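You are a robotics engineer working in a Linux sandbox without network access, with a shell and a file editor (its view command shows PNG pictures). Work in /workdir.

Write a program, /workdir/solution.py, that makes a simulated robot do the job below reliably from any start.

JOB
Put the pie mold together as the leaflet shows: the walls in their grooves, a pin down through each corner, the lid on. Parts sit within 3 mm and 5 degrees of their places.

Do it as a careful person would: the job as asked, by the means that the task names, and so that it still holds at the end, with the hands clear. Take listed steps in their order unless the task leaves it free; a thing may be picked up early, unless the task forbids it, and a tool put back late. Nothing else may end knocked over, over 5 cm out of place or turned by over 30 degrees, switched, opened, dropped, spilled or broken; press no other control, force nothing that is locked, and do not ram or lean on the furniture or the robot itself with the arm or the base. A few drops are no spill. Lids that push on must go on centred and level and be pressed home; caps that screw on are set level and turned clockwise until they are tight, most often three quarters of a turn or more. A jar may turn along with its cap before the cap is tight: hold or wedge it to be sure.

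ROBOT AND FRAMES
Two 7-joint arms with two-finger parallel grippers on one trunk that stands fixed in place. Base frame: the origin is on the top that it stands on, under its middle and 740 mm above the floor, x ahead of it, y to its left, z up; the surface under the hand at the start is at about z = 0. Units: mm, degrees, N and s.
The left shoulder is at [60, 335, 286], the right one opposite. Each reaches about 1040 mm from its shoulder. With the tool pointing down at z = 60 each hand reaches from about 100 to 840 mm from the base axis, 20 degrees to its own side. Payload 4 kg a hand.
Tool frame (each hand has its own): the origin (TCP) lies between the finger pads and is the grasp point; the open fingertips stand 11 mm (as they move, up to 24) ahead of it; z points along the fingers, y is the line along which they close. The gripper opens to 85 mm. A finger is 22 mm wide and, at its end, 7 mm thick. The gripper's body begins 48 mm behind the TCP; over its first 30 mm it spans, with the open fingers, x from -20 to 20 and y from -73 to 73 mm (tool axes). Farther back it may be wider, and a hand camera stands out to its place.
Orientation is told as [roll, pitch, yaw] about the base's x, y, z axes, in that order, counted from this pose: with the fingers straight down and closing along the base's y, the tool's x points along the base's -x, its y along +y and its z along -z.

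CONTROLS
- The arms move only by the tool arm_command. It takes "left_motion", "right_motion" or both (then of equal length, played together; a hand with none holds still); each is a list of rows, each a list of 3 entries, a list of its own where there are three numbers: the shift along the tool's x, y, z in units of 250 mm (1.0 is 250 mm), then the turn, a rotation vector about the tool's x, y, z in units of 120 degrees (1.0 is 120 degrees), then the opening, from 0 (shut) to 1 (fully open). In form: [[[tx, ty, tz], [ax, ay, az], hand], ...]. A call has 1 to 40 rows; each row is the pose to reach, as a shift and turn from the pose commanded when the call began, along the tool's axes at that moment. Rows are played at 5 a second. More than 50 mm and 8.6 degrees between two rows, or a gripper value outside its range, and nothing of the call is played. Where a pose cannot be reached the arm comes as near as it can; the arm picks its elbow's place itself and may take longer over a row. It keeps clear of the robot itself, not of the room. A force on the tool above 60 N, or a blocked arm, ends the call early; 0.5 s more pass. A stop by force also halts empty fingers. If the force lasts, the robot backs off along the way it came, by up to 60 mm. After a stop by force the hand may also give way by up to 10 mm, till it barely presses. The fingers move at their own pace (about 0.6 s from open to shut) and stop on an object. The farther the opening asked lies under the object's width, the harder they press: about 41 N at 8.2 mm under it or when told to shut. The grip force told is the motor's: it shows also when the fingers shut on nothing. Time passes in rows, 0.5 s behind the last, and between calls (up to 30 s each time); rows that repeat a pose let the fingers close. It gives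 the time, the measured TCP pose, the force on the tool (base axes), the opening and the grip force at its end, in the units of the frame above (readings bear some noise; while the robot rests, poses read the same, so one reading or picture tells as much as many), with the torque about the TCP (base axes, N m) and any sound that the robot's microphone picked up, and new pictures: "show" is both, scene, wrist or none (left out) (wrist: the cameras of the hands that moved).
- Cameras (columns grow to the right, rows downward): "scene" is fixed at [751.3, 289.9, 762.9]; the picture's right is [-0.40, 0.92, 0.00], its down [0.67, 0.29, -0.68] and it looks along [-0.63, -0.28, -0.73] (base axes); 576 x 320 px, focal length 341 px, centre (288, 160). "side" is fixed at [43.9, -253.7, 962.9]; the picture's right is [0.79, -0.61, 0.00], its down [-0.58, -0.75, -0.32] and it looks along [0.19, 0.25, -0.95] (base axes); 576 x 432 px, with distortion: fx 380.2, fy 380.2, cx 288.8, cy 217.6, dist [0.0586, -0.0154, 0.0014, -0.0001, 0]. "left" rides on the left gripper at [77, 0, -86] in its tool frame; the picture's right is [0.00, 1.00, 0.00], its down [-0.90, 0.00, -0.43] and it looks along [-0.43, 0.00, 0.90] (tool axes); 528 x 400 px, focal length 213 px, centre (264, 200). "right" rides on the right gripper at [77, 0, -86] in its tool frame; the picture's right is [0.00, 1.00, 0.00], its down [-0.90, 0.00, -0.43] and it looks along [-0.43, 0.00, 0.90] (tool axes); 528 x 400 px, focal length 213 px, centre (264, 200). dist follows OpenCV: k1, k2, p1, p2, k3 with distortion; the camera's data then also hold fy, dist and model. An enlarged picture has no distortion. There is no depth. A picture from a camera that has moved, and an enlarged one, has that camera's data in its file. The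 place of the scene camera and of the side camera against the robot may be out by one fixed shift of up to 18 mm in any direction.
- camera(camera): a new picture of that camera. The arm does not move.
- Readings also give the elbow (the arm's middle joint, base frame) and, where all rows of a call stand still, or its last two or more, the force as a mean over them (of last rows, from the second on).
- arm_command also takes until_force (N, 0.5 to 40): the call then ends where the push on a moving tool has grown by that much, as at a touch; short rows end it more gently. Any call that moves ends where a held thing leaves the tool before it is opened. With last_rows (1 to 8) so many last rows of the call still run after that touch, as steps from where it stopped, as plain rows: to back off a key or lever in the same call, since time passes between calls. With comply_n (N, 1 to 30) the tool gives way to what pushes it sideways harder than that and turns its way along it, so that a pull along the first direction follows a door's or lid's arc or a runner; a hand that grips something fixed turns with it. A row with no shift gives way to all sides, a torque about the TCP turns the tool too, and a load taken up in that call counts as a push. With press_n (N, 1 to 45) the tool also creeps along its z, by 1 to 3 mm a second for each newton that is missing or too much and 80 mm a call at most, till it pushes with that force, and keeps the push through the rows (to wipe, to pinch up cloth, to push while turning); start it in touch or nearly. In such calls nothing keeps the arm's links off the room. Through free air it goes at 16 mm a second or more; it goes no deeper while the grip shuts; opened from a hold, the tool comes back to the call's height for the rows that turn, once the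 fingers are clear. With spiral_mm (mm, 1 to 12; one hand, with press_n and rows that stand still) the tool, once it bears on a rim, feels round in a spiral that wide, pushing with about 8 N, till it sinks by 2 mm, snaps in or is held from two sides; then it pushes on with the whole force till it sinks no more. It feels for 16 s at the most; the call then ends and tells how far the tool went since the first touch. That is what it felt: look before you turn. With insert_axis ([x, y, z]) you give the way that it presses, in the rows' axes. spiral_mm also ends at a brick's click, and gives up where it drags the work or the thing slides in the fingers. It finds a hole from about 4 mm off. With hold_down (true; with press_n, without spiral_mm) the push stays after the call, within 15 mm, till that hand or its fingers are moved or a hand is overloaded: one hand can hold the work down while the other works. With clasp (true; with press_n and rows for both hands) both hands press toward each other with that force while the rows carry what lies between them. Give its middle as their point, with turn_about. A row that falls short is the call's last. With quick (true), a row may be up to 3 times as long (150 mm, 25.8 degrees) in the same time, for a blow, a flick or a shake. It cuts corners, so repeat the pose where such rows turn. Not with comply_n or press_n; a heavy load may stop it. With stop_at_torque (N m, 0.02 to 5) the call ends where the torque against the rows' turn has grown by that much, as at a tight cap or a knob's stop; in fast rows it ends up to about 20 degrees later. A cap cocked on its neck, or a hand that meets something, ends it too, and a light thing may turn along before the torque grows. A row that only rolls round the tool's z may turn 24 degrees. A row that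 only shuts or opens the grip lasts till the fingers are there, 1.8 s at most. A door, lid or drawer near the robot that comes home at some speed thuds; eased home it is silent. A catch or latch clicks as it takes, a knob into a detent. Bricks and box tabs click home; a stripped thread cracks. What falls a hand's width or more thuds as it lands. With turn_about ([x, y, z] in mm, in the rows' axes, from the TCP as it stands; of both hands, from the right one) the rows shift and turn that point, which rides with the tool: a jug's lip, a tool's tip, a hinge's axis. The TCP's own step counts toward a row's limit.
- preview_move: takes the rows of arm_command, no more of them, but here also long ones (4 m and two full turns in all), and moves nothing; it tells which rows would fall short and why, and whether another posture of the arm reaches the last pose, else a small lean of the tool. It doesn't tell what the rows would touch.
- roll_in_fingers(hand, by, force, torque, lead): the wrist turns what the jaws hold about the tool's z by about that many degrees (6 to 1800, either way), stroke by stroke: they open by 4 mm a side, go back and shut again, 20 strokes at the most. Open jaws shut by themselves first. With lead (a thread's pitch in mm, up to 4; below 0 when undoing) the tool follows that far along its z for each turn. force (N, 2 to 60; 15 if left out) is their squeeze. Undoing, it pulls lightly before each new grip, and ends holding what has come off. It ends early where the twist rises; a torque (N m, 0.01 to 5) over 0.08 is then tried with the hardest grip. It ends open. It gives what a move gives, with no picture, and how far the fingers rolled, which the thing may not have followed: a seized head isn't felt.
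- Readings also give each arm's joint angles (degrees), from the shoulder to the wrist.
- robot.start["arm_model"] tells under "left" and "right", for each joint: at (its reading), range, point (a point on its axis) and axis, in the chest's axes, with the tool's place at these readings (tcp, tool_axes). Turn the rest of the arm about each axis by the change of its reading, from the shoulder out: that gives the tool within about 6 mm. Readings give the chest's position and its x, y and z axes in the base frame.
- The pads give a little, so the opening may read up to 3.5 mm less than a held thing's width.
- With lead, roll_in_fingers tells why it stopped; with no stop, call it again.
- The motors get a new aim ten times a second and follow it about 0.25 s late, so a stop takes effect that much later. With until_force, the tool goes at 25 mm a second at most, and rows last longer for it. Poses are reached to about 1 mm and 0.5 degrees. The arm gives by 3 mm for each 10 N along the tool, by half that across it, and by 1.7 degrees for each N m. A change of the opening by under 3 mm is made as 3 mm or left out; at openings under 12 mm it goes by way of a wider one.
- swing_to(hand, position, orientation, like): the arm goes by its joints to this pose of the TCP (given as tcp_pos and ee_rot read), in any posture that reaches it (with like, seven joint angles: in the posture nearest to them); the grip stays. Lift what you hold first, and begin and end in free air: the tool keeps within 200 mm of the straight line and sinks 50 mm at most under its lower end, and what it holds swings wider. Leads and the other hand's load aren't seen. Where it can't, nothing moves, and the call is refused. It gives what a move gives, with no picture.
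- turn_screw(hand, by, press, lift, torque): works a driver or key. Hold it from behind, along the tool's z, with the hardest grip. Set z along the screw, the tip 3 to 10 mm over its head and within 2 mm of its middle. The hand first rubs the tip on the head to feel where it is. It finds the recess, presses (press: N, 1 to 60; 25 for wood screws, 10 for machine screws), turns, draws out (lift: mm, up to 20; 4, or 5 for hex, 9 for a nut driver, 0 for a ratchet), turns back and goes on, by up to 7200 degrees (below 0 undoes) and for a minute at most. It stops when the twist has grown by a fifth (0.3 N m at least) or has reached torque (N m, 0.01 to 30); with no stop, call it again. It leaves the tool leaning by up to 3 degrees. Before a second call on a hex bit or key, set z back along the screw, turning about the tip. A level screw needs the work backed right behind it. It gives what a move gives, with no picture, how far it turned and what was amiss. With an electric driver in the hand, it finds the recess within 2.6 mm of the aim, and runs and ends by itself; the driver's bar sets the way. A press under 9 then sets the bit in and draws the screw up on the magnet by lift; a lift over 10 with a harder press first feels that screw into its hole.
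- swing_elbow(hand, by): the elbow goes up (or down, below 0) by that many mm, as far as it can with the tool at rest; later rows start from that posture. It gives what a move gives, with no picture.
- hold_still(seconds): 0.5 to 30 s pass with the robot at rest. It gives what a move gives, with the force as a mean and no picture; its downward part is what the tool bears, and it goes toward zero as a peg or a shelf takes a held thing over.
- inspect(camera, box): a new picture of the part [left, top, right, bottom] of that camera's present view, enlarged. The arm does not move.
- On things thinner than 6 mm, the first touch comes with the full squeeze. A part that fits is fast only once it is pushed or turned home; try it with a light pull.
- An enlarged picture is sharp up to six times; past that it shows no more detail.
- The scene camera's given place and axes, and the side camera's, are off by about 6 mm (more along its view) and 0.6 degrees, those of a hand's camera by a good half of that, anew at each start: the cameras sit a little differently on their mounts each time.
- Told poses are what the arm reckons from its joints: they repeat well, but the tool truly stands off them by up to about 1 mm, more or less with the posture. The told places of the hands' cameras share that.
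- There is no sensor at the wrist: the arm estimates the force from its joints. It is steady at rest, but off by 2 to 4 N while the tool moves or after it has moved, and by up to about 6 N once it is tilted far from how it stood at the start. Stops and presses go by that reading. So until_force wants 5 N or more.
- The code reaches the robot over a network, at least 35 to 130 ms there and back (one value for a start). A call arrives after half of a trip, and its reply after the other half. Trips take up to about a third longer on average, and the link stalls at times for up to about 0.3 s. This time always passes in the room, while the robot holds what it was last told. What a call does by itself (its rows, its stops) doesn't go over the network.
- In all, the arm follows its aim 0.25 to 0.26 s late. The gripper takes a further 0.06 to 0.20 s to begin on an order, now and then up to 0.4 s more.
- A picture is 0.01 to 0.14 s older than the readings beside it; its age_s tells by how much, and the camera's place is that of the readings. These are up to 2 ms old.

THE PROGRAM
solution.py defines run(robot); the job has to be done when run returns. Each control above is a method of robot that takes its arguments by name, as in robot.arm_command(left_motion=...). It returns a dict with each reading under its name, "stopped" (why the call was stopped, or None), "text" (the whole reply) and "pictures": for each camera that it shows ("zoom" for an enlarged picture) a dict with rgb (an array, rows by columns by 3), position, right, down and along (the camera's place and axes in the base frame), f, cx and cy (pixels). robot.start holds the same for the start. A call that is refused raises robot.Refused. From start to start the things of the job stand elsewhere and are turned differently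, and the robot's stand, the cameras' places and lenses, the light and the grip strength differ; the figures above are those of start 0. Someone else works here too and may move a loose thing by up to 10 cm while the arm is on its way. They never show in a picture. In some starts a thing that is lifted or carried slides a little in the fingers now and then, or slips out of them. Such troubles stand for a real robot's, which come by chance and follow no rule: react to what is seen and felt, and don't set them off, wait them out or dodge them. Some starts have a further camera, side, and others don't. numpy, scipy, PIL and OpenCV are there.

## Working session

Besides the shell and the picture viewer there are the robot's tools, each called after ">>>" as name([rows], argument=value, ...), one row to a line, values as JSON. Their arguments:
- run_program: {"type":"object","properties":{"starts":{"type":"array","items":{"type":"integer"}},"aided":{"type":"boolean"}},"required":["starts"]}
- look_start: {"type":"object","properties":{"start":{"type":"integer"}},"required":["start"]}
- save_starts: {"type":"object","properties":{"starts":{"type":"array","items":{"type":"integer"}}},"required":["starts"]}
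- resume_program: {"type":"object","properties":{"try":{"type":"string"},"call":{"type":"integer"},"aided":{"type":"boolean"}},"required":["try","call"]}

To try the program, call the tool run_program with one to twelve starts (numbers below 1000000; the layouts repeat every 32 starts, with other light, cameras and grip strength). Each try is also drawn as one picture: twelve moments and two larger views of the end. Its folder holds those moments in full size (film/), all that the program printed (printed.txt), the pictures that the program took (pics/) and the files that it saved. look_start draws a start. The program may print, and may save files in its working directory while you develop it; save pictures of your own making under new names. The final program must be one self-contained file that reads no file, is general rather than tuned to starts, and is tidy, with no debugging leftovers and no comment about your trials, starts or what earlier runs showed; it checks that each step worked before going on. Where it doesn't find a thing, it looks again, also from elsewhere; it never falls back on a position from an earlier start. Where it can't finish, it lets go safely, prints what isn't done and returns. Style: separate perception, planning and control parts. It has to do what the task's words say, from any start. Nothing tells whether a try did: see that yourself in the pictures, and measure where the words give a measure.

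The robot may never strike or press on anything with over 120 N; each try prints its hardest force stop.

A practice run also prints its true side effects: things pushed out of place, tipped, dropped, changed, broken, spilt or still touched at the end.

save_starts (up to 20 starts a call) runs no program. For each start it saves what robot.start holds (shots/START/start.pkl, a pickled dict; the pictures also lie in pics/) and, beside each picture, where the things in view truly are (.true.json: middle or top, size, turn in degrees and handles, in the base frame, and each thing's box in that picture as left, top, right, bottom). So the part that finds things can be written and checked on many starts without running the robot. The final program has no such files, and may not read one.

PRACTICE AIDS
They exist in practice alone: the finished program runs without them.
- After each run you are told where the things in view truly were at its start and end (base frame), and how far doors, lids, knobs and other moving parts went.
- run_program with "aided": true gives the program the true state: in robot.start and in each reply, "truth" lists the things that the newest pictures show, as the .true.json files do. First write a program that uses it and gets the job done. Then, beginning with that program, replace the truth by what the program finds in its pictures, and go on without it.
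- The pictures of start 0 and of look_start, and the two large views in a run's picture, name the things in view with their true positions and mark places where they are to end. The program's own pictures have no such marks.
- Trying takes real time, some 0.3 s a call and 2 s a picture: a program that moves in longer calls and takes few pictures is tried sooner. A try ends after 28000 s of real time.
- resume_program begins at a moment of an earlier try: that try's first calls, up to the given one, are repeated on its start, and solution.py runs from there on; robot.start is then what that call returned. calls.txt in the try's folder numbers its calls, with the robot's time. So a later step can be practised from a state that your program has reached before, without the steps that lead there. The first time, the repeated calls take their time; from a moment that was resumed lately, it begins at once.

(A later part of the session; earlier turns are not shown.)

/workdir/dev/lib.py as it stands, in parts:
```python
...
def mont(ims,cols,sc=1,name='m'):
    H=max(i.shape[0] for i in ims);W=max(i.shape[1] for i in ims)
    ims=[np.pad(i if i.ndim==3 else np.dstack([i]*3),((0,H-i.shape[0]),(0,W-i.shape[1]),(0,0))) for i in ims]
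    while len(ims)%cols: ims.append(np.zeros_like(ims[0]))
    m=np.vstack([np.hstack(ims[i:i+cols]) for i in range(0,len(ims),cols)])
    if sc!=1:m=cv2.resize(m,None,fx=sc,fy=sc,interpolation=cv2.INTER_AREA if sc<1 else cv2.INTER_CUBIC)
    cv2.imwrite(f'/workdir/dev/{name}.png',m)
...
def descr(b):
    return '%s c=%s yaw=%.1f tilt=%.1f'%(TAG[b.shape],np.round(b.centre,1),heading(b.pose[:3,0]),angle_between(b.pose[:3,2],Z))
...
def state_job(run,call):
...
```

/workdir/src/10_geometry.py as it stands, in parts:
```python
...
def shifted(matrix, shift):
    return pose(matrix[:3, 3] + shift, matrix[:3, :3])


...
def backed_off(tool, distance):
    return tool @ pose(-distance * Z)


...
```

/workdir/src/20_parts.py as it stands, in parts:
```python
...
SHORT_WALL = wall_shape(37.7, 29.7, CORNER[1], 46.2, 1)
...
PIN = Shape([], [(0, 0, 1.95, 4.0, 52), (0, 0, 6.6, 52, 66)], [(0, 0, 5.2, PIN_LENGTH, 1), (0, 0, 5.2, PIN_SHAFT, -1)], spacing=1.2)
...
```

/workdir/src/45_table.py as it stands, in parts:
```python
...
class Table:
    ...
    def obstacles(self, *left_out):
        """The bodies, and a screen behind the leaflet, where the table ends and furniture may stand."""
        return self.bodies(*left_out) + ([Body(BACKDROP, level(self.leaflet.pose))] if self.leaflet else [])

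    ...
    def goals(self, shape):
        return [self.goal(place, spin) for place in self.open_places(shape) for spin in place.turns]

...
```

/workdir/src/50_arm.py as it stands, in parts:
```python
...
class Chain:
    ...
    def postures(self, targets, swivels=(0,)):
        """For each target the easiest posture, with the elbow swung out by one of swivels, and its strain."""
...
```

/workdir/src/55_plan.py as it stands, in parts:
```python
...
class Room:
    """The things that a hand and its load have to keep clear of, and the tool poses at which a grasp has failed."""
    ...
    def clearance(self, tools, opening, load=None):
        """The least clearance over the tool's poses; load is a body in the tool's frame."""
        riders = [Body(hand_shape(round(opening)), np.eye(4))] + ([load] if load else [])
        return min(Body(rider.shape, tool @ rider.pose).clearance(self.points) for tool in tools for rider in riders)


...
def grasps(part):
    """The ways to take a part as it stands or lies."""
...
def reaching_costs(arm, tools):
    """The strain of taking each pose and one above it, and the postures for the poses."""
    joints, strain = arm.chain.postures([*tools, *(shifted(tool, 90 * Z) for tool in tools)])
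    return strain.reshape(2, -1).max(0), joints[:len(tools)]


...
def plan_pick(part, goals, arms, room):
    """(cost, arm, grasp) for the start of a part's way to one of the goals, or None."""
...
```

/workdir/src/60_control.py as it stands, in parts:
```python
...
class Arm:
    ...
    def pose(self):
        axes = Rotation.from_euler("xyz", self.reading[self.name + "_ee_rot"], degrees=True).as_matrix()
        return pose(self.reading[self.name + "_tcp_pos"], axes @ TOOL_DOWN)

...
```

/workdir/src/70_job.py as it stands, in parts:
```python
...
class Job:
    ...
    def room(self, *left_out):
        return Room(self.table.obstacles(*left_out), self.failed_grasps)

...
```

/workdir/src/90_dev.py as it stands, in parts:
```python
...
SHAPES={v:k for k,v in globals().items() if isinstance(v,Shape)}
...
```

View /workdir/dev/m.png

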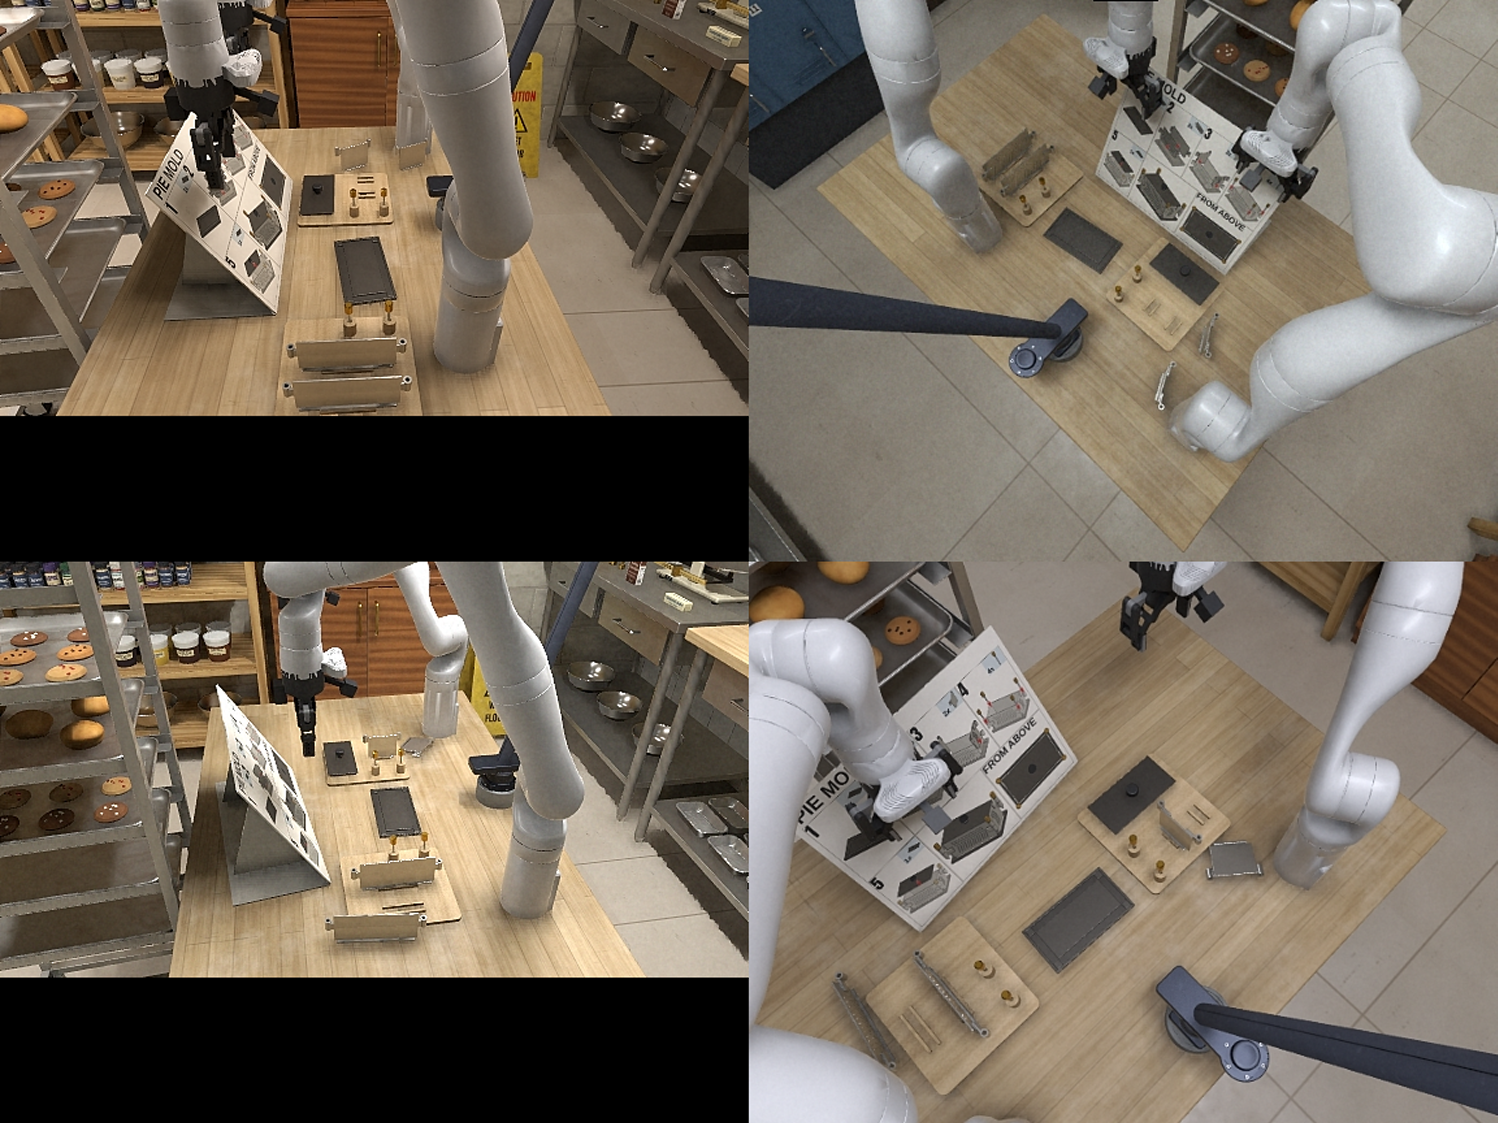

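```bash
cd /workdir && ls runs/023_start24/state*|tr '\n' ' '; cat > dev/t_grasp.py <<'E'
exec(open('/workdir/dev/lib.py').read())
job,T=state_job(sys.argv[1],int(sys.argv[2]))
table=job.table
for part in [p for p in table.loose if p.shape is table.due]:
    print(descr(part));room=job.room(part)
    rows=[]
    for g in grasps(part):
        tool=part.pose@g.entry
        way=[backed_off(tool,d) for d in (0,20,45,90)]
        cl={SHAPES.get(b.shape):round(Room([b]).clearance(way,g.opening),1) for b in table.obstacles(part)}
        cl={k:v for k,v in cl.items() if v<15}
        rc=[round(reaching_costs(a,[tool])[0][0],1) for a in job.arms]
        rows.append((room.clearance(way,g.opening),tool[:3,3].round(),tool[:3,2].round(2),tool[:3,0].round(1),g.opening,round(g.cost,1),cl,rc))
    rows.sort(key=lambda r:-r[0])
    for r in rows[:12]: print(*r)
E
python dev/t_grasp.py 023_start15 354; python dev/t_grasp.py 023_start24 505
```

```text
runs/023_start24/state_0060.z runs/023_start24/state_0082.z runs/023_start24/state_0137.z runs/023_start24/state_0158.z runs/023_start24/state_0204.z runs/023_start24/state_0245.z runs/023_start24/state_0295.z runs/023_start24/state_0316.z runs/023_start24/state_0386.z runs/023_start24/state_0446.z runs/023_start24/state_0505.z runs/023_start24/state_0565.z runs/023_start24/state_0624.z runs/023_start24/state_0684.z short c=[  74.7 -238.8   34.3] yaw=-155.7 tilt=0.7
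9.586100215960936 [  73. -231.   62.] [-0.02 -0.41 -0.91] [ 0.9  0.4 -0.2] 22 5.2 {} [np.float64(inf), np.float64(1.0)]
9.586100215960936 [  73. -231.   62.] [-0.02 -0.41 -0.91] [-0.9 -0.4  0.2] 22 5.2 {} [np.float64(inf), np.float64(1.0)]
5.145396038583944 [  73. -231.   62.] [-0.02 -0.41 -0.91] [ 0.9  0.4 -0.2] 34 4.8 {} [np.float64(inf), np.float64(1.0)]
5.145396038583944 [  73. -231.   62.] [-0.02 -0.41 -0.91] [-0.9 -0.4  0.2] 34 4.8 {} [np.float64(inf), np.float64(1.0)]
2.7798487782396224 [  72. -231.   62.] [ 0.14 -0.34 -0.93] [ 0.9  0.4 -0. ] 22 4.6 {'TRUNK': np.float64(6.5)} [np.float64(inf), np.float64(0.8)]
2.7798487782396224 [  72. -231.   62.] [ 0.14 -0.34 -0.93] [-0.9 -0.4  0. ] 22 4.6 {'TRUNK': np.float64(6.5)} [np.float64(inf), np.float64(0.8)]
2.401097718675274 [  74. -232.   62.] [-0.09 -0.28 -0.96] [ 0.9  0.4 -0.2] 22 3.4 {} [np.float64(inf), np.float64(0.3)]
2.401097718675274 [  74. -232.   62.] [-0.09 -0.28 -0.96] [-0.9 -0.4  0.2] 22 3.4 {} [np.float64(inf), np.float64(0.3)]
2.3545399187811356 [  74. -232.   62.] [-0.09 -0.28 -0.96] [ 0.9  0.4 -0.2] 34 3.0 {} [np.float64(inf), np.float64(0.3)]
2.3545399187811356 [  74. -232.   62.] [-0.09 -0.28 -0.96] [-0.9 -0.4  0.2] 34 3.0 {} [np.float64(inf), np.float64(0.3)]
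1.6109749414729535 [  72. -231.   62.] [ 0.14 -0.34 -0.93] [ 0.9  0.4 -0. ] 34 4.2 {'TRUNK': np.float64(6.5)} [np.float64(inf), np.float64(0.8)]
1.6109749414729535 [  72. -231.   62.] [ 0.14 -0.34 -0.93] [-0.9 -0.4  0. ] 34 4.2 {'TRUNK': np.float64(6.5)} [np.float64(inf), np.float64(0.8)]
short c=[ 142.3 -246.1    8.4] yaw=50.9 tilt=79.0
0.7655712148236802 [ 159. -259.   19.] [-0.43  0.34 -0.84] [-0.6  0.5  0.5] 85.0 7.6 {} [np.float64(inf), np.float64(inf)]
0.7655712148236802 [ 159. -259.   19.] [-0.43  0.34 -0.84] [ 0.6 -0.5 -0.5] 85.0 7.6 {} [np.float64(inf), np.float64(inf)]
-1.4459766046567637 [ 158. -258.   20.] [-0.31  0.24 -0.92] [-0.7  0.6  0.4] 85.0 5.9 {} [np.float64(inf), np.float64(0.8)]
-1.4459766046567637 [ 158. -258.   20.] [-0.31  0.24 -0.92] [ 0.7 -0.6 -0.4] 85.0 5.9 {} [np.float64(inf), np.float64(0.3)]
-2.2312815325036155 [ 153. -255.   20.] [-0.43  0.34 -0.84] [-0.6  0.5  0.5] 85.0 7.2 {} [np.float64(inf), np.float64(inf)]
-2.2312815325036155 [ 153. -255.   20.] [-0.43  0.34 -0.84] [ 0.6 -0.5 -0.5] 85.0 7.2 {} [np.float64(inf), np.float64(inf)]
-2.2985648807729433 [ 152. -253.   21.] [-0.31  0.24 -0.92] [-0.7  0.6  0.4] 85.0 5.5 {} [np.float64(inf), np.float64(0.8)]
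-2.2985648807729433 [ 151. -253.   17.] [-0.43  0.34 -0.84] [-0.6  0.5  0.5] 85.0 3.7 {} [np.float64(inf), np.float64(3.3)]
-2.2985648807729433 [ 152. -253.   21.] [-0.31  0.24 -0.92] [ 0.7 -0.6 -0.4] 85.0 5.5 {} [np.float64(inf), np.float64(0.3)]
-2.2985648807729433 [ 151. -253.   17.] [-0.43  0.34 -0.84] [ 0.6 -0.5 -0.5] 85.0 3.7 {} [np.float64(inf), np.float64(2.9)]
-2.2985648807729575 [ 157. -258.   16.] [-0.31  0.24 -0.92] [-0.7  0.6  0.4] 85.0 2.4 {} [np.float64(inf), np.float64(0.8)]
-2.2985648807729575 [ 157. -258.   16.] [-0.43  0.34 -0.84] [-0.6  0.5  0.5] 85.0 4.1 {} [np.float64(inf), np.float64(inf)]
```

```bash
cd /workdir && for s in 18 28 14; do echo "== $s"; cat runs/023_start$s/printed.txt | cut -c1-250; grep -n -B7 -A3 "SETBACK" runs/023_start$s/log.txt | grep -v snap | cut -c1-210; done
```

```text
== 18
setback: the right arm was stopped: stopped in row 6 (right hand): the arm was blocked (upper arm on something outside); the commanded pose is now the measured one
the pie mold is together
1-  11   1   travel right 7 [ 254. -238.  343.] [-12. -15. -26. 110.  -6.  83. 137.] 
2-  17   1   travel right 6 [254. -48. 343.] [  8.   9. -55.  94.   8.  81.  86.] 
3-  23   1   travel right 7 [464. -53. 327.] [  0.  31. -44.  71.   6.  83.  80.] 
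4-  29   1    stopped right stopped in row 6 (right hand): the arm was blocked (upper arm on something outside); the commanded pose is now the measured one [ 461.6 -202.9  326.4] [-0.9 -0.8 -0.5]
5-  29   1   travel right 7 [ 464. -273.  327.] [-22.  25. -45.  81.   2.  84. 100.] stopped in row 6 (right hand): the arm was blocked (upper arm on something outside); the commanded pose is now the measured o
6:  29   1 SETBACK the right arm was stopped: stopped in row 6 (right hand): the arm was blocked (upper arm on something outside); the commanded pose is now the measured one
7-  31   1   travel right 8 [ 226. -265.  343.] [-36. -24. -32. 114. -12.  87. 127.] 
8-  37   1   travel right 7 [254. -48. 343.] [-64. -18. -96.  94. -18.  85. 120.] 
9-  43   1   travel right 8 [464. -53. 327.] [-123.  -38. -112.   71.  -47.  101.  123.] 
== 28
setback: the left arm finds no route
setback: the left arm finds no route
the pie mold is together
90- 194  39   sits long 0.65 [227.2  16.3  36.6] yaw=91.8 lean=0.3 <[ 0.2 -0.7 -0.4] -0 t0> [0.2 0.1] -0.1
91- 194  39   sits long 0.66 [308.1  18.8  36.5] yaw=-88.3 lean=0.4 <[ 0.1 -0.2 -0.5] -0 t0> [-0.1 -0.2] -0.2
92- 194  42 fit short 0.53 [ 263.  -323.    13.2] yaw=106.1 lean=81.8 <[-0.   0.   1.2] 0 t83> left 3.9
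93- 196  42   travel left 12 [ 339. -219.  141.] [ 71.  50.  19.  61. -15.  71.   6.] 
94- 200  42   travel left 12 [ 221. -180.  123.] [ 62.  36.  -5.  95. -14.  41.  64.] 
95- 202  43   refresh short 0.63 [ 263.3 -323.6   12.2] yaw=106.0 lean=83.3 <[ 0.3 -0.6  0.2] -0 t83>
97: 204  45 SETBACK the left arm finds no route
98- 206  45   travel left 6 [398.  61. 338.] [  35.   17.   -5.   81.    2.   82. -100.] 
99- 212  46   travel left 11 [466. 332. 320.] [  19.   20.   15.   82.    7.   87. -125.] 
100- 218  46   travel left 6 [269. 299. 338.] [  22.  -14.   10.  113.    2.   81. -132.] 
--
114- 264  62   find ['short 0.48 [ 169.9 -330.6   33.1] yaw=-36.3 lean=1.5 <[-0.1  0.4  0.1] 1 t0>', 'short 0.44 [ 262.9 -322.7   12. ] yaw=106.3 lean=84.2 <[-0.1  0.3  0. ] 0 t83>']
115- 264  63 mounts [ 81.19   4.87 -92.57] [ 80.94   1.38 -92.44]
116- 264  65 fit short 0.44 [ 262.9 -322.7   12. ] yaw=106.3 lean=84.2 <[-0.1  0.3  0. ] 0 t83> left 3.9
117- 269  65   travel left 13 [ 379. -235.  122.] [ 49.  48. -14.  72.   4.  48.  30.] 
118- 273  65   travel left 7 [ 220. -180.  122.] [ 50.  38. -25.  95.   6.  40.  48.] 
119- 275  66   refresh short 0.66 [ 263.2 -324.    11.6] yaw=105.9 lean=83.2 <[ 0.2 -1.  -0.4] -0 t83>
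121: 277  68 SETBACK the left arm finds no route
122- 279  68   travel left 6 [468. 176. 320.] [ 14.  21.   5.  81. -16.  85. 113.] 
123- 285  68   travel left 12 [401. 451. 338.] [ 0.  7. 22. 94. -3. 80. 83.] 
124- 291  68   travel left 6 [204. 418. 320.] [ -4. -23.  33. 120.  -3.  80.  95.] 
== 14
setback: no corner pin is in reach
the pie mold is together
319- 570 123   sits long 0.59 [232.4 113.2  37.7] yaw=-104.6 lean=0.3 <[1.4 0.2 0.7] 0 t0> [0.2 0. ] -0.5
320- 570 123   sits long 0.63 [153.5 133.3  37.8] yaw=75.4 lean=1.0 <[0.5 0.3 0.8] 0 t0> [-0.  -0.2] -0.3
321- 570 123   sits short 0.48 [172.5  44.8  37.7] yaw=165.4 lean=0.5 <[ 0.5 -0.2  0.7] 0 t0> [-0.3 -0.5] -1.1
322- 570 123   sits short 0.59 [213.5 201.1  37.7] yaw=-14.0 lean=0.7 <[0.5 0.1 0.7] -0 t1> [ 0.5 -0.3] -0.6
323- 570 123   sits pin 0.69 [214.3  30.6  54.4] yaw=15.5 lean=0.3 <[1.3 0.6 0.4] 0 t0> [-0.5 -0.1] -1.2
324- 570 123   sits pin 0.72 [257.6 193.7  54.5] yaw=-14.5 lean=1.3 <[ 0.6 -0.3  0.5] 0 t1> [ 0.7 -0.1] -0.7
325- 570 123   sits pin 0.70 [171.1 216.   54.8] yaw=-14.5 lean=0.1 <[ 1.1 -0.   0.8] 0 t1> [-0.1  0. ] -1.0
326: 570 123 SETBACK no corner pin is in reach
327- 573 123   travel right 9 [ 143. -174.  326.] [  70.  -16.  -12.  117.   11.   83. -112.] 
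328- 579 123   travel right 11 [144. -38. 326.] [ 77.  -7.  -8. 111.  12.  67. -60.] 
329- 585 123   travel right 9 [341. -11. 367.] [ 53.  24.  19.  68. -16. 102. -36.] 
```

```bash
cd /workdir && python - <<'E'
exec(open('/workdir/dev/lib.py').read())
print(os.listdir('runs/023_start18/film'))
ims=[]
for cam in ('scene','side'):
    f=glob.glob(f'shots/18/pics/*{cam}.png')
    if f: ims.append(cv2.imread(f[0]))
fs=sorted(glob.glob('runs/023_start18/film/*'))
ims+= [cv2.resize(cv2.imread(f),(576,432)) for f in fs[:2]]
mont(ims,2,1.3)
E
head -32 runs/023_start18/calls.txt | cut -c1-200 | tail -8; head -22 runs/023_start18/log.txt | cut -c1-200
```

```text
['06_293s.png', '01_24s.png', '05_236s.png', '09_650s.png', '03_135s.png', '11_977s.png', '10_892s.png', '02_85s.png', '00_0s.png', '07_404s.png', '08_501s.png', '04_170s.png']
25 19.4 s inspect
26 19.5 s inspect
27 19.6 s inspect
28 19.7 s preview_move
29 21.4 s arm_command
30 21.4 s preview_move
31 23.6 s arm_command
32 24.7 s hold_still
  11   1   travel right 7 [ 254. -238.  343.] [-12. -15. -26. 110.  -6.  83. 137.] 
  17   1   travel right 6 [254. -48. 343.] [  8.   9. -55.  94.   8.  81.  86.] 
  23   1   travel right 7 [464. -53. 327.] [  0.  31. -44.  71.   6.  83.  80.] 
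  29   1    stopped right stopped in row 6 (right hand): the arm was blocked (upper arm on something outside); the commanded pose is now the measured one [ 461.6 -202.9  326.4] [-0.9 -0.8 -0.5]
  29   1   travel right 7 [ 464. -273.  327.] [-22.  25. -45.  81.   2.  84. 100.] stopped in row 6 (right hand): the arm was blocked (upper arm on something outside); the commanded pose is now the me
  29   1 SETBACK the right arm was stopped: stopped in row 6 (right hand): the arm was blocked (upper arm on something outside); the commanded pose is now the measured one
  31   1   travel right 8 [ 226. -265.  343.] [-36. -24. -32. 114. -12.  87. 127.] 
  37   1   travel right 7 [254. -48. 343.] [-64. -18. -96.  94. -18.  85. 120.] 
  43   1   travel right 8 [464. -53. 327.] [-123.  -38. -112.   71.  -47.  101.  123.] 
  49   1   travel right 7 [ 464. -273.  327.] [-143.  -32. -109.   81.  -37.  101.  151.] 
  57   1   travel left 6 [464. 176. 326.] [ 10.  20.  -1.  80. -14.  85. 111.] 
  63   1   travel left 12 [400. 446. 343.] [-5.  6. 16. 93. -2. 81. 81.] 
  69   1   travel left 6 [203. 414. 326.] [-10. -22.  29. 120.  -4.  82.  98.] 
  75   2   travel left 11 [227. 197. 343.] [ 18. -14. -15. 111.  -3.  82.  88.] 
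  79   5   search mold [(np.float64(0.5709246501031094), array([480.92,  57.19,   7.07]))]
  79   8   find ['lid 0.63 [244.6 -55.7  24.2] yaw=0.0 lean=0.7 <[-0.4  1.3  0.2] 0 t0>']
  79   9   find ['pin 0.78 [670.8  41.2  42.1] yaw=0.1 lean=1.5 <[-0.2  0.2  0.1] 0 t2>', 'pin 0.78 [669.8 103.8  42.2] yaw=0.1 lean=3.4 <[-2.2 -2.2  0.2] 0 t2>', 'pin 0.77 [321.5  23.6  42.1] yaw=-0.
  79  17   find ['long 0.46 [581.4  38.5  35.1] yaw=86.7 lean=1.4 <[-0.6 -0.5  2.1] -0 t0>', 'long 0.32 [601.7  36.7  17.9] yaw=-90.6 lean=97.2 <[ 19.7  -2.3 -15.1] -178 t0>']
  79  24   find ['short 0.55 [131.4 172.   32.2] yaw=-28.4 lean=0.9 <[ 0.4 -1.  -0.8] -0 t0>', 'short 0.55 [209.1  57.6  42.1] yaw=90.1 lean=0.5 <[ 0.1 -0.4  1.1] 0 t0>']
  81  25   travel left 13 [673. 214. 326.] [  5.  38.   1.  50. -13.  83.  56.] 
  87  25   travel left 11 [584. 266. 326.] [ -6.  37. -13.  53.  -6.  97. 115.] 
  95  25   travel right 9 [574. -82. 327.] [ 22.  28.   2.  69. -11.  73.  42.] 
```

View /workdir/dev/m.png

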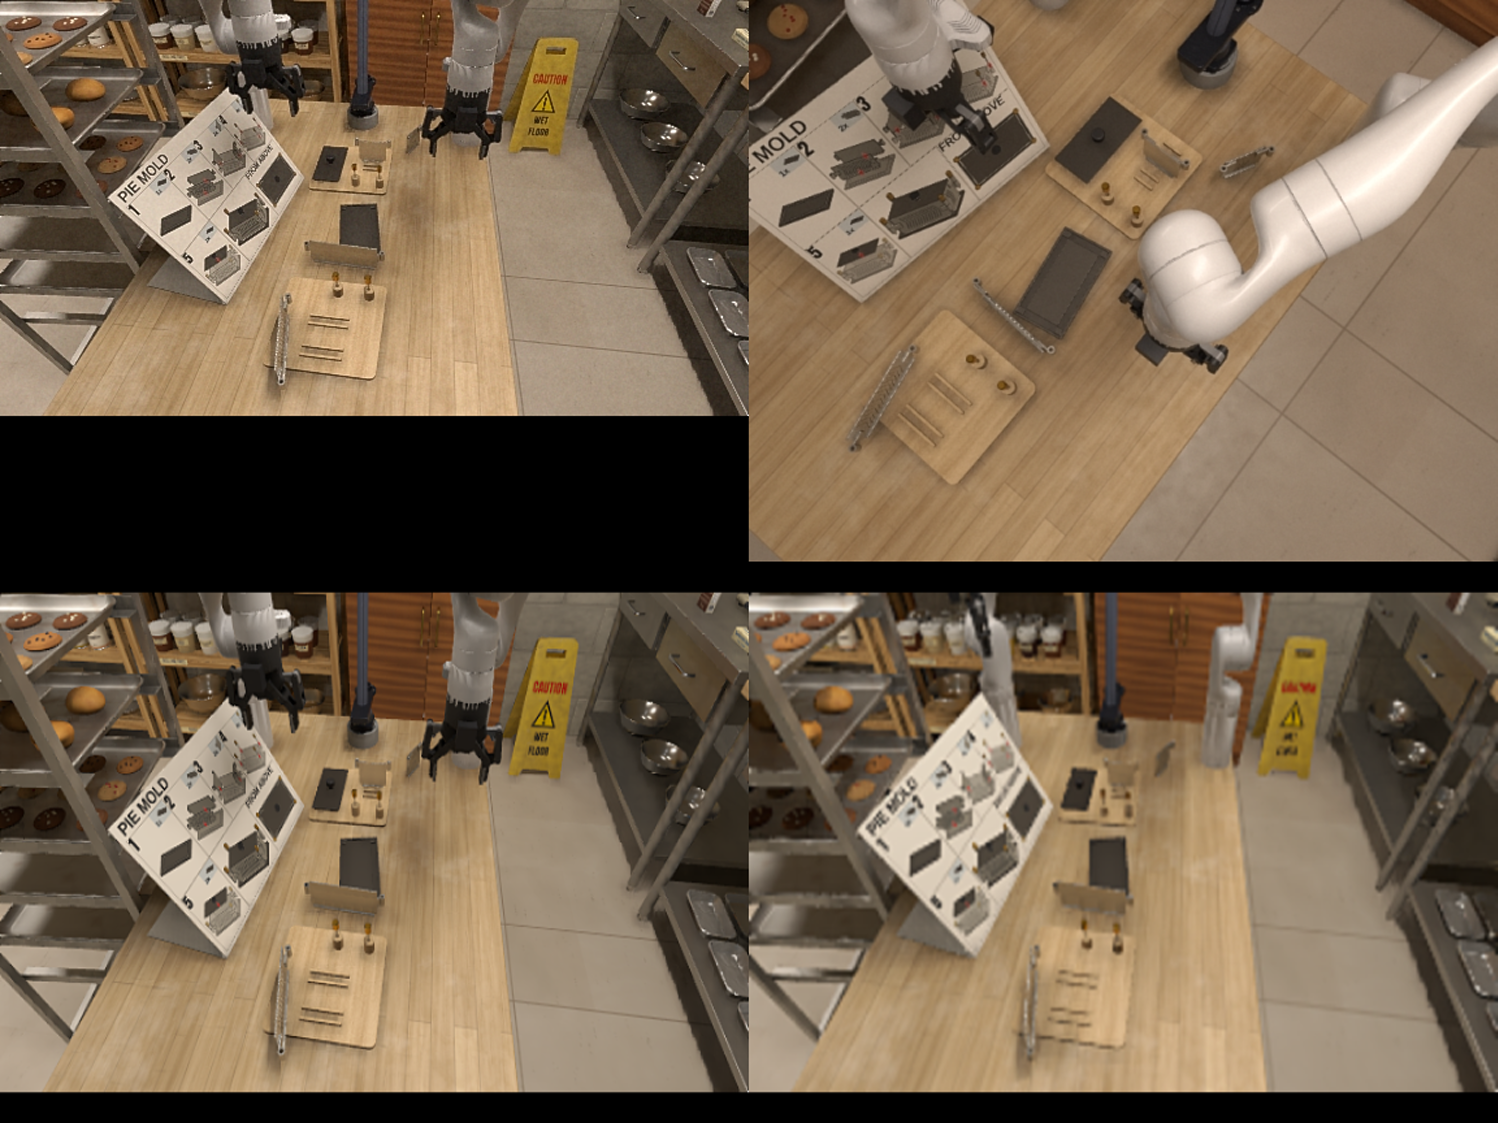

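```bash
cd /workdir && ls runs/023_start28/state* runs/023_start14/state* | sed 's/.*start//' | tr '\n' ' '; cat > dev/t_route2.py <<'E'
exec(open('/workdir/dev/lib.py').read())
job,T=state_job('023_start28',194)
arm=job.arms[1];table=job.table;room=job.room()
part=[p for p in table.loose if p.shape is SHORT_WALL and p.lean>45][0]
way=plan_pick(part,table.goals(SHORT_WALL),job.arms,job.room(part));print(way[0],way[1].name)
tool=part.pose@way[2].entry;goal=backed_off(tool,95)
print(tool.round(2),arm.chain.postures([tool,shifted(tool,90*Z),goal]),room.clearance([goal],85),room.clearance([tool],85))
print(descr(table.leaflet))
job,T=state_job('023_start14',570)
table=job.table
for part in table.loose: print(descr(part))
part=[p for p in table.loose if p.shape is PIN][0];room=job.room(part)
for g in grasps(part):
    tool=part.pose@g.entry
    way=[backed_off(tool,d) for d in (0,20,45,90)]
    cl={SHAPES.get(b.shape):float(round(Room([b]).clearance(way,g.opening),1)) for b in table.obstacles(part)}
    print(tool[:3,2].round(2),tool[:3,0].round(1),{k:v for k,v in cl.items() if v<15},[float(round(reaching_costs(a,[tool])[0][0],1)) for a in job.arms])
E
python dev/t_route2.py;  W=200 dev/L 14 570 720 | grep -vE "sits|feel|rel |mold 0|load "
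```

```text
14/state_0066.z 14/state_0090.z 14/state_0132.z 14/state_0157.z 14/state_0204.z 14/state_0224.z 14/state_0294.z 14/state_0320.z 14/state_0389.z 14/state_0412.z 14/state_0448.z 14/state_0471.z 14/state_0502.z 14/state_0523.z 14/state_0570.z 14/state_0630.z 14/state_0651.z 14/state_0684.z 14/state_0707.z 28/state_0058.z 28/state_0078.z 28/state_0125.z 28/state_0147.z 28/state_0194.z 28/state_0264.z 28/state_0336.z 28/state_0384.z 28/state_0456.z 28/state_0477.z 28/state_0549.z 28/state_0569.z 28/state_0605.z 28/state_0626.z 28/state_0659.z 28/state_0682.z 28/state_0715.z 28/state_0738.z 28/state_0770.z 28/state_0793.z 3.8896075511224844 left
[[  -0.95   -0.28   -0.17  271.51]
 [  -0.29    0.96    0.06 -321.61]
 [   0.14    0.1    -0.98   23.57]
 [   0.      0.      0.      1.  ]] (array([[ 68.23,  76.7 ,  -1.27,  23.33,  -6.47,  86.62,  95.65],
       [ 68.38,  74.4 ,  -0.75,  12.14,  -7.09, 100.01,  94.03],
       [ 67.43,  77.59,  -0.61,   4.25,  -7.19, 104.25,  94.47]]), array([0.63, 0.98,  inf])) 30.0 4.7999999999999545
leaf c=[527.1  42.1 133.3] yaw=-90.7 tilt=30.1
lid c=[ 306.2 -105.3   24.1] yaw=89.8 tilt=0.5
570 SETBACK no corner pin is in reach
621 search mold [(np.float64(0.5792580544245967), array([192.33, 123.45, 43.03]))]
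630 find ['lid 0.69 [307.1 -104.7 24.2] yaw=89.9 lean=0.5 <[0.1 0.3 0.2] -0 t0>']
630 find ['pin 0.60 [161.6 -28.4 42.1] yaw=0.0 lean=2.2 <[0.6 0.6 0.1] 0 t2>']
630 mounts [79.29 -0.78 -86.86] [81.76 -1.48 -84.67]
630 fit pin 0.60 [161.6 -28.4 42.1] yaw=0.0 lean=2.2 <[0.6 0.6 0.1] 0 t2> left 5.1
638 refresh pin 0.88 [160.4 -29.2 42.] yaw=-0.7 lean=2.4 <[-0.6 -0.2 0.] 0 t2>
643 hover pin 0.81 [160.7 -29. 42.] yaw=-0.5 lean=2.1 <[-0.3 -0. -0.] 0 t2>
643 final pin 0.89 [160.4 -29.2 42.] yaw=-0.6 lean=2.5 <[-0.6 -0.2 -0.] 0 t2>
648 grip left 13.5 [-0.3 0. -0.3]
656 point -1.4 -0.0 0.46 second 0.41
663 bore [-0.5 -0.6] 0.73
668 peck 0 [0.1 0.1 -0.1] [-1.6 -2. 1.3]
669 peck 0 [0.3 0.3 0.2] [0.3 -2.1 1.6]
684 fit lid 0.69 [307.1 -104.7 24.2] yaw=89.9 lean=0.5 <[0.1 0.3 0.2] -0 t0> left 2.3
693 refresh lid 0.73 [306.9 -105. 23.9] yaw=90.0 lean=0.1 <[-0.1 -0. -0.1] 0 t0>
698 hover lid 0.69 [305.6 -105.2 22.4] yaw=90.1 lean=0.8 <[-1.4 -0.2 -1.6] 0 t0>
698 final lid 0.73 [306.6 -105. 23.8] yaw=90.0 lean=0.3 <[-0.4 -0. -0.2] -0 t0>
706 grip left 23.5 [-0.3 -0.5 1.5]Traceback (most recent call last):
  File "/workdir/dev/t_route2.py", line 12, in <module>
    part=[p for p in table.loose if p.shape is PIN][0];room=job.room(part)
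         ~~~~~~~~~~~~~~~~~~~~~~~~~~~~~~~~~~~~~~~~~~^^^
IndexError: list index out of range
```

```bash
cd /workdir && W=260 dev/L 14 0 90 | grep -E "find|fit"; cat runs/023_start31/printed.txt; W=230 dev/L 31 | grep -vE "sits|mounts|search mold|mold 0|find \['(lid|pin)" | awk '$1<520' | cut -c1-200
```

```text
59 find ['lid 0.73 [306.2 -105.3 24.1] yaw=89.8 lean=0.5 <[-0.8 -0.3 0.1] -0 t0>']
59 find ['pin 0.78 [231.5 290.3 42.1] yaw=-0.1 lean=1.1 <[0.5 0.3 0.1] 0 t2>', 'pin 0.72 [226.4 -28.7 42.] yaw=-0.0 lean=1.0 <[0.4 0.3 0.] 0 t2>', 'pin 0.61 [167.8 296.8 42.1] yaw=0.0 lean=1.0 <[0.8 -0.2 0.1] 0 t2>', 'pin 0.50 [160.1 -28.6 42.1] yaw=-0.2 lean=
59 find ['long 0.58 [320.7 258.5 40.9] yaw=-96.5 lean=0.2 <[-0.3 -0.5 -0.1] 0 t0>', 'long 0.48 [342.3 451.8 32.] yaw=153.1 lean=0.5 <[0.3 -0.2 -1.] 0 t0>']
59 find ['short 0.59 [140.2 -150.6 41.9] yaw=-179.5 lean=0.6 <[-0.8 0.4 0.9] 1 t0>', 'short 0.57 [230.5 -158.9 41.2] yaw=99.9 lean=0.3 <[-0.5 0.1 0.2] -0 t0>']
66 find ['lid 0.73 [306.2 -105.3 24.1] yaw=89.8 lean=0.5 <[-0.8 -0.3 0.1] -0 t0>']
66 find ['pin 0.79 [231.4 290.2 42.1] yaw=-0.3 lean=1.3 <[0.4 0.2 0.1] 0 t2>', 'pin 0.72 [226.4 -28.9 42.] yaw=-0.1 lean=1.3 <[0.4 0.1 0.] 0 t2>', 'pin 0.61 [167.8 296.8 42.1] yaw=-0.0 lean=1.0 <[0.8 -0.2 0.1] 0 t2>', 'pin 0.50 [160.1 -28.6 42.1] yaw=-0.2 lean
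66 find ['long 0.55 [320.8 258.4 40.7] yaw=-96.5 lean=0.3 <[-0.2 -0.6 -0.3] 0 t0>', 'long 0.47 [342.4 451.7 31.9] yaw=153.2 lean=0.4 <[0.4 -0.3 -1.1] 0 t0>']
66 find ['short 0.59 [140.1 -150.6 41.7] yaw=-179.4 lean=0.6 <[-0.9 0.4 0.7] 1 t0>', 'short 0.57 [230.5 -158.9 41.2] yaw=99.9 lean=0.3 <[-0.5 0.1 0.2] -0 t0>']
66 fit long 0.55 [320.8 258.4 40.7] yaw=-96.5 lean=0.3 <[-0.2 -0.6 -0.3] 0 t0> right 2.3
setback: the left arm was stopped: stopped in row 6 (left hand): the held thing left the tool; the commanded pose is now the measured one
setback: a long wall does not go in
setback: a long wall is not where it seemed
setback: no short wall is in reach
setback: the left arm was stopped: stopped in row 4 (left hand): the held thing left the tool; the commanded pose is now the measured one
the pie mold is together
57 find ['long 0.54 [389.5 450.8 32.7] yaw=-29.5 lean=0.3 <[0.5 -0.2 -0.3] 0 t0>', 'long 0.50 [294.3 304.3 40.7] yaw=-179.8 lean=0.6 <[-0.7 0.3 -0.3] 0 t0>']
57 find ['short 0.50 [237.5 -265. 13.9] yaw=19.7 lean=68.0 <[-1.5 -0. -3.1] 1 t72>']
72 find ['long 0.54 [389.5 450.8 32.7] yaw=-29.5 lean=0.3 <[0.5 -0.2 -0.3] 0 t0>', 'long 0.50 [294.2 304.1 40.9] yaw=-179.8 lean=0.3 <[-0.8 0.1 -0.1] 0 t0>']
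72 find ['short 0.50 [237.5 -265. 13.9] yaw=19.7 lean=68.0 <[-1.5 -0. -3.1] 1 t72>', 'short 0.35 [739.4 -64.2 8.5] yaw=91.9 lean=75.8 <[500.4 200.8 -8.5] 73 t72>']
72 fit long 0.54 [389.5 450.8 32.7] yaw=-29.5 lean=0.3 <[0.5 -0.2 -0.3] 0 t0> left 2.1
83 refresh long 0.65 [389.1 451.5 32.8] yaw=-29.7 lean=0.4 <[0.1 0.5 -0.2] 0 t0>
87 hover long 0.62 [389.1 451.1 33.1] yaw=-29.6 lean=0.4 <[0.1 0.1 0.1] 0 t0>
87 final long 0.67 [389. 451.3 32.6] yaw=-29.6 lean=0.1 <[0. 0.3 -0.4] 0 t0>
91 feel False [-0.1 -0.6 -0.2] [-0.9 -1.3 1.7]
93 grip left 2.9 [-2.2 0.8 0.2]
148 find ['long 0.54 [369.9 398.9 39.7] yaw=-37.8 lean=0.3 <[0.9 -0.1 -1.3] 0 t0>', 'long 0.46 [294.3 304.2 40.7] yaw=-179.8 lean=0.1 <[-0.7 0.2 -0.3] 0 t0>']
148 find ['short 0.49 [237.2 -264.1 15.9] yaw=19.5 lean=68.3 <[-1.8 0.9 -1.1] 0 t72>']
162 find ['long 0.52 [369.8 399. 39.4] yaw=-37.8 lean=0.3 <[0.8 -0. -1.6] 0 t0>', 'long 0.46 [294.4 304.3 40.6] yaw=-179.8 lean=0.1 <[-0.6 0.3 -0.4] 0 t0>']
162 find ['short 0.49 [237.2 -264. 16.] yaw=19.5 lean=68.3 <[-1.8 1. -1.] 0 t72>', 'short 0.36 [838.8 -156. 48.1] yaw=-174.5 lean=172.2 <[599.8 109. 31.1] 166 t72>']
162 fit long 0.52 [369.8 399. 39.4] yaw=-37.8 lean=0.3 <[0.8 -0. -1.6] 0 t0> left 1.4
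170 refresh long 0.64 [369. 399.4 40.7] yaw=-37.9 lean=0.4 <[0. 0.4 -0.3] 0 t0>
174 hover long 0.58 [369.4 399. 40.9] yaw=-37.6 lean=0.4 <[0.4 -0. -0.1] 0 t0>
174 final long 0.65 [369. 399.3 40.6] yaw=-37.8 lean=0.3 <[0. 0.3 -0.4] 0 t0>
177 feel False [0.3 0.3 0.2] [-1. 1.2 0.5]
179 grip left 2.9 [-0.7 0.2 1.3]
185 load long 0.55 [262.4 72.2 111.7] yaw=-92.9 lean=0.8 <[0.4 0.2 3.7] 0 t1> [-0.8 0.6 21.2 -0.9 -0.8 -0.]
185 rel [-0.33 12.71 76.31 0.58 -0.49 -0.56]
190 feel False [-0.2 0.1 0.2] [-0.6 0.1 -0.3]
193 load long 0.59 [262.7 73.1 55.3] yaw=-92.4 lean=0.3 <[0.7 0.1 4.3] -0 t1> [-0.8 0.5 21.2 -0.7 -0.7 0.]
193 rel [0.1 11.6 19.34 -0.28 0.03 0.1]
199 feel True [-0.1 -0.5 16.6] [-0.6 0.3 1.7]
199 rim: pitch -0.3 rise -4.6
207 load long 0.40 [276.9 72.8 43.] yaw=-92.2 lean=1.5 <[1.9 -0.2 -1.] -0 t2> [-0.7 -0.4 25.8 0.8 -0.4 0.1]
207 rel [0.52 -3.17 6.89 -1.39 -0.46 0.44]
213 feel True [0.5 -0.6 7.4] [-2. 1.9 1.8]
214 wiggle [-0.3 -1.2 1.9] [-0.8 -0.6 5.8]
216 feel True [-1. -0.3 7.3] [0.7 2.2 0.8]
217 wiggle [0.2 -0.9 1.5] [-3.5 0.3 5.6]
219 feel True [-0.1 0.3 7.] [-2. 0.7 1.9]
219 left 3.5
220 feel False [-0.7 -0.4 -0.1] [-2.4 0.3 -1.8]
226 load long 0.48 [261.6 73.2 116.3] yaw=-92.6 lean=0.7 <[1.6 -0.8 -16.7] 0 t3> [-0.7 -0.2 41.6 0.2 -0.5 0.]
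226 rel [0.26 12.77 81.44 0.5 -0.41 -0.6]
231 feel False [-0.5 -0.2 -0.1] [-0.2 0.7 1.2]
234 load long 0.45 [261.7 72.4 55.4] yaw=-92.3 lean=0.5 <[1.7 -0.6 -16.6] -0 t3> [-0.8 -0.3 41.4 0.6 -0.5 0.1]
234 rel [-0.66 12.2 19.66 -0.26 0.54 0.06]
239 feel False [0.4 -0.1 0.6] [0.7 0.4 0.5]
239 rim: pitch 0.1 rise 11.4
240 feel False [-0.3 -0.1 -0.3] [-1.3 0.5 -2.2]
246 load long 0.49 [261.5 71.9 116.5] yaw=-92.3 lean=0.4 <[1.5 -1.1 12.5] 1 t3> [-0.5 -0.3 56.6 0.5 -0.1 0.1]
246 rel [-0.39 13.22 80.12 0.14 0.47 -0.11]
251 feel False [-0. 0.3 -0.2] [-0.4 0.1 1.6]
254 load long 0.44 [262.6 71.5 37.7] yaw=-92.0 lean=0.3 <[2.6 -1.5 -7.3] 1 t3> [-0. -0.3 75.1 0.2 0. -0.1]
254 rel [-1.09 11.54 1.6 0.07 0.35 0.39]
259 feel False [-0.2 -0.2 -0.6] [-0.8 0.6 0.7]
259 rim: pitch -0.1 rise 12.6
260 feel False [0.5 0.5 0.2] [-0.5 -0.3 -1.4]
261 SETBACK a long wall does not go in
312 find ['long 0.47 [236.9 374.1 40.] yaw=0.1 lean=6.4 <[-58.1 70.1 -1.] -180 t0>']
312 find ['short 0.52 [237.4 -264.6 15.1] yaw=19.6 lean=67.5 <[-1.6 0.4 -1.9] 1 t72>', 'short 0.48 [838.2 -156. 45.4] yaw=-174.3 lean=170.7 <[599.2 109. 28.4] 167 t72>']
319 load long 0.44 [260.6 71.9 144.1] yaw=-92.7 lean=1.0 <[-0.4 -2.1 6.1] 0 t2> [0.4 0.4 62.8 -0.6 0.8 0.]
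319 rel [-1.4 14.65 108.36 0.62 0.74 0.]
324 feel False [0.1 0.3 -0.4] [-0.1 0.3 -0.4]
327 load long 0.47 [263.1 72.2 63.8] yaw=-92.5 lean=0.7 <[3.1 -0.8 18.8] 0 t3> [0.5 0.3 54.5 -0.5 1.3 -0.2]
327 rel [-1.06 11.29 27.88 -0.07 0.77 -0.11]
332 feel False [0.3 -0.2 0.1] [-1.4 0.2 0.4]
332 rim: pitch -0.0 rise 11.9
333 feel False [0.3 0. 0.4] [-0.7 1.6 -1.8]
339 load long 0.52 [263. 74. 147.7] yaw=-92.7 lean=0.4 <[1. -1. -14.3] 0 t2> [-0.1 0.1 38.8 -0.2 1.1 -0.1]
339 rel [1.27 12.02 111.62 -0.25 -0.38 -0.24]
344 feel False [-0.4 -0.5 -0.2] [-1.6 1. 1.4]
347 load long 0.61 [263.3 72.4 69.5] yaw=-92.3 lean=0.7 <[0.3 -0.6 -0.5] -0 t1> [-0.9 -0. 25.7 0.1 1.1 0.]
347 rel [-0.8 10.77 33.67 -0.62 0.39 0.01]
353 feel True [-0.1 -0.3 12.3] [-1.2 0.6 0.5]
353 rim: pitch 0.3 rise -0.3
361 load long 0.61 [274.1 71.9 42.4] yaw=-92.5 lean=0.4 <[0.1 -0.1 -1.6] 1 t1> [-0.6 0.2 25.9 -0.2 0.8 -0.]
361 rel [-0.82 0.68 6.09 0.38 0.07 0.15]
368 feel False [0.5 -0.1 2.9] [-1.1 2. 6.7]
368 left -0.6
381 fit long 0.47 [236.9 374.1 40.] yaw=0.1 lean=6.4 <[-58.1 70.1 -1.] -180 t0> right 5.2
393 refresh long 0.17 [240.4 369.5 37.8] yaw=-178.9 lean=1.5 <[-54.6 65.5 -3.2] 1 t0>
393 SETBACK a long wall is not where it seemed
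453 find ['long 0.51 [294.3 304.1 41.1] yaw=-179.7 lean=0.3 <[-0.7 0.1 0.1] 0 t0>']
453 find ['short 0.53 [237.3 -264.5 15.5] yaw=19.6 lean=68.1 <[-1.7 0.5 -1.5] 1 t72>', 'short 0.42 [823.4 -156.6 39.8] yaw=-167.2 lean=5.6 <[584.4 108.4 22.8] 174 t72>']
453 fit long 0.51 [294.3 304.1 41.1] yaw=-179.7 lean=0.3 <[-0.7 0.1 0.1] 0 t0> left 3.4
463 refresh long 0.61 [295.7 304.2 40.7] yaw=180.0 lean=0.1 <[0.7 0.2 -0.3] -0 t0>
467 hover long 0.62 [295.4 304.3 40.5] yaw=179.9 lean=0.3 <[0.4 0.3 -0.5] -0 t0>
467 final long 0.64 [295.7 304.2 40.7] yaw=180.0 lean=0.1 <[0.7 0.2 -0.3] -0 t0>
471 feel False [-0.2 -0. 0.8] [-0.7 1.3 2.9]
473 grip left 2.9 [-2.3 1.7 2.1]
479 load long 0.59 [204.8 75.8 132.] yaw=87.3 lean=0.2 <[-0.2 -0.2 0.] 0 t0> [-0.1 -0. 0.5 0. -0.3 0.]
479 rel [-0.25 -11.7 95.28 0.37 -0.06 0.04]
484 feel False [-0.1 0.5 0.3] [-0.2 0.9 0.4]
487 load long 0.60 [205.3 75.7 57.8] yaw=87.4 lean=0.3 <[0.3 -0.3 0.8] 0 t0> [-0.1 -0. 0. 0.1 -0.3 -0.]
487 rel [0.23 -11.72 20.85 0.13 0.18 0.01]
493 feel True [0.1 0.2 12.3] [-0.8 -1.3 -0.8]
493 rim: pitch 0.1 rise -0.3
501 load long 0.60 [193.1 75.6 44.1] yaw=87.4 lean=0.2 <[0.1 -0.4 0.1] 0 t0> [-0.1 -0. 0.3 0. -0.1 -0.]
501 rel [-0.49 0.55 7.2 0.21 0.1 0.31]
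507 feel True [-0.2 -0.1 3.6] [-0.7 0.2 1.2]
507 left 0.1
```

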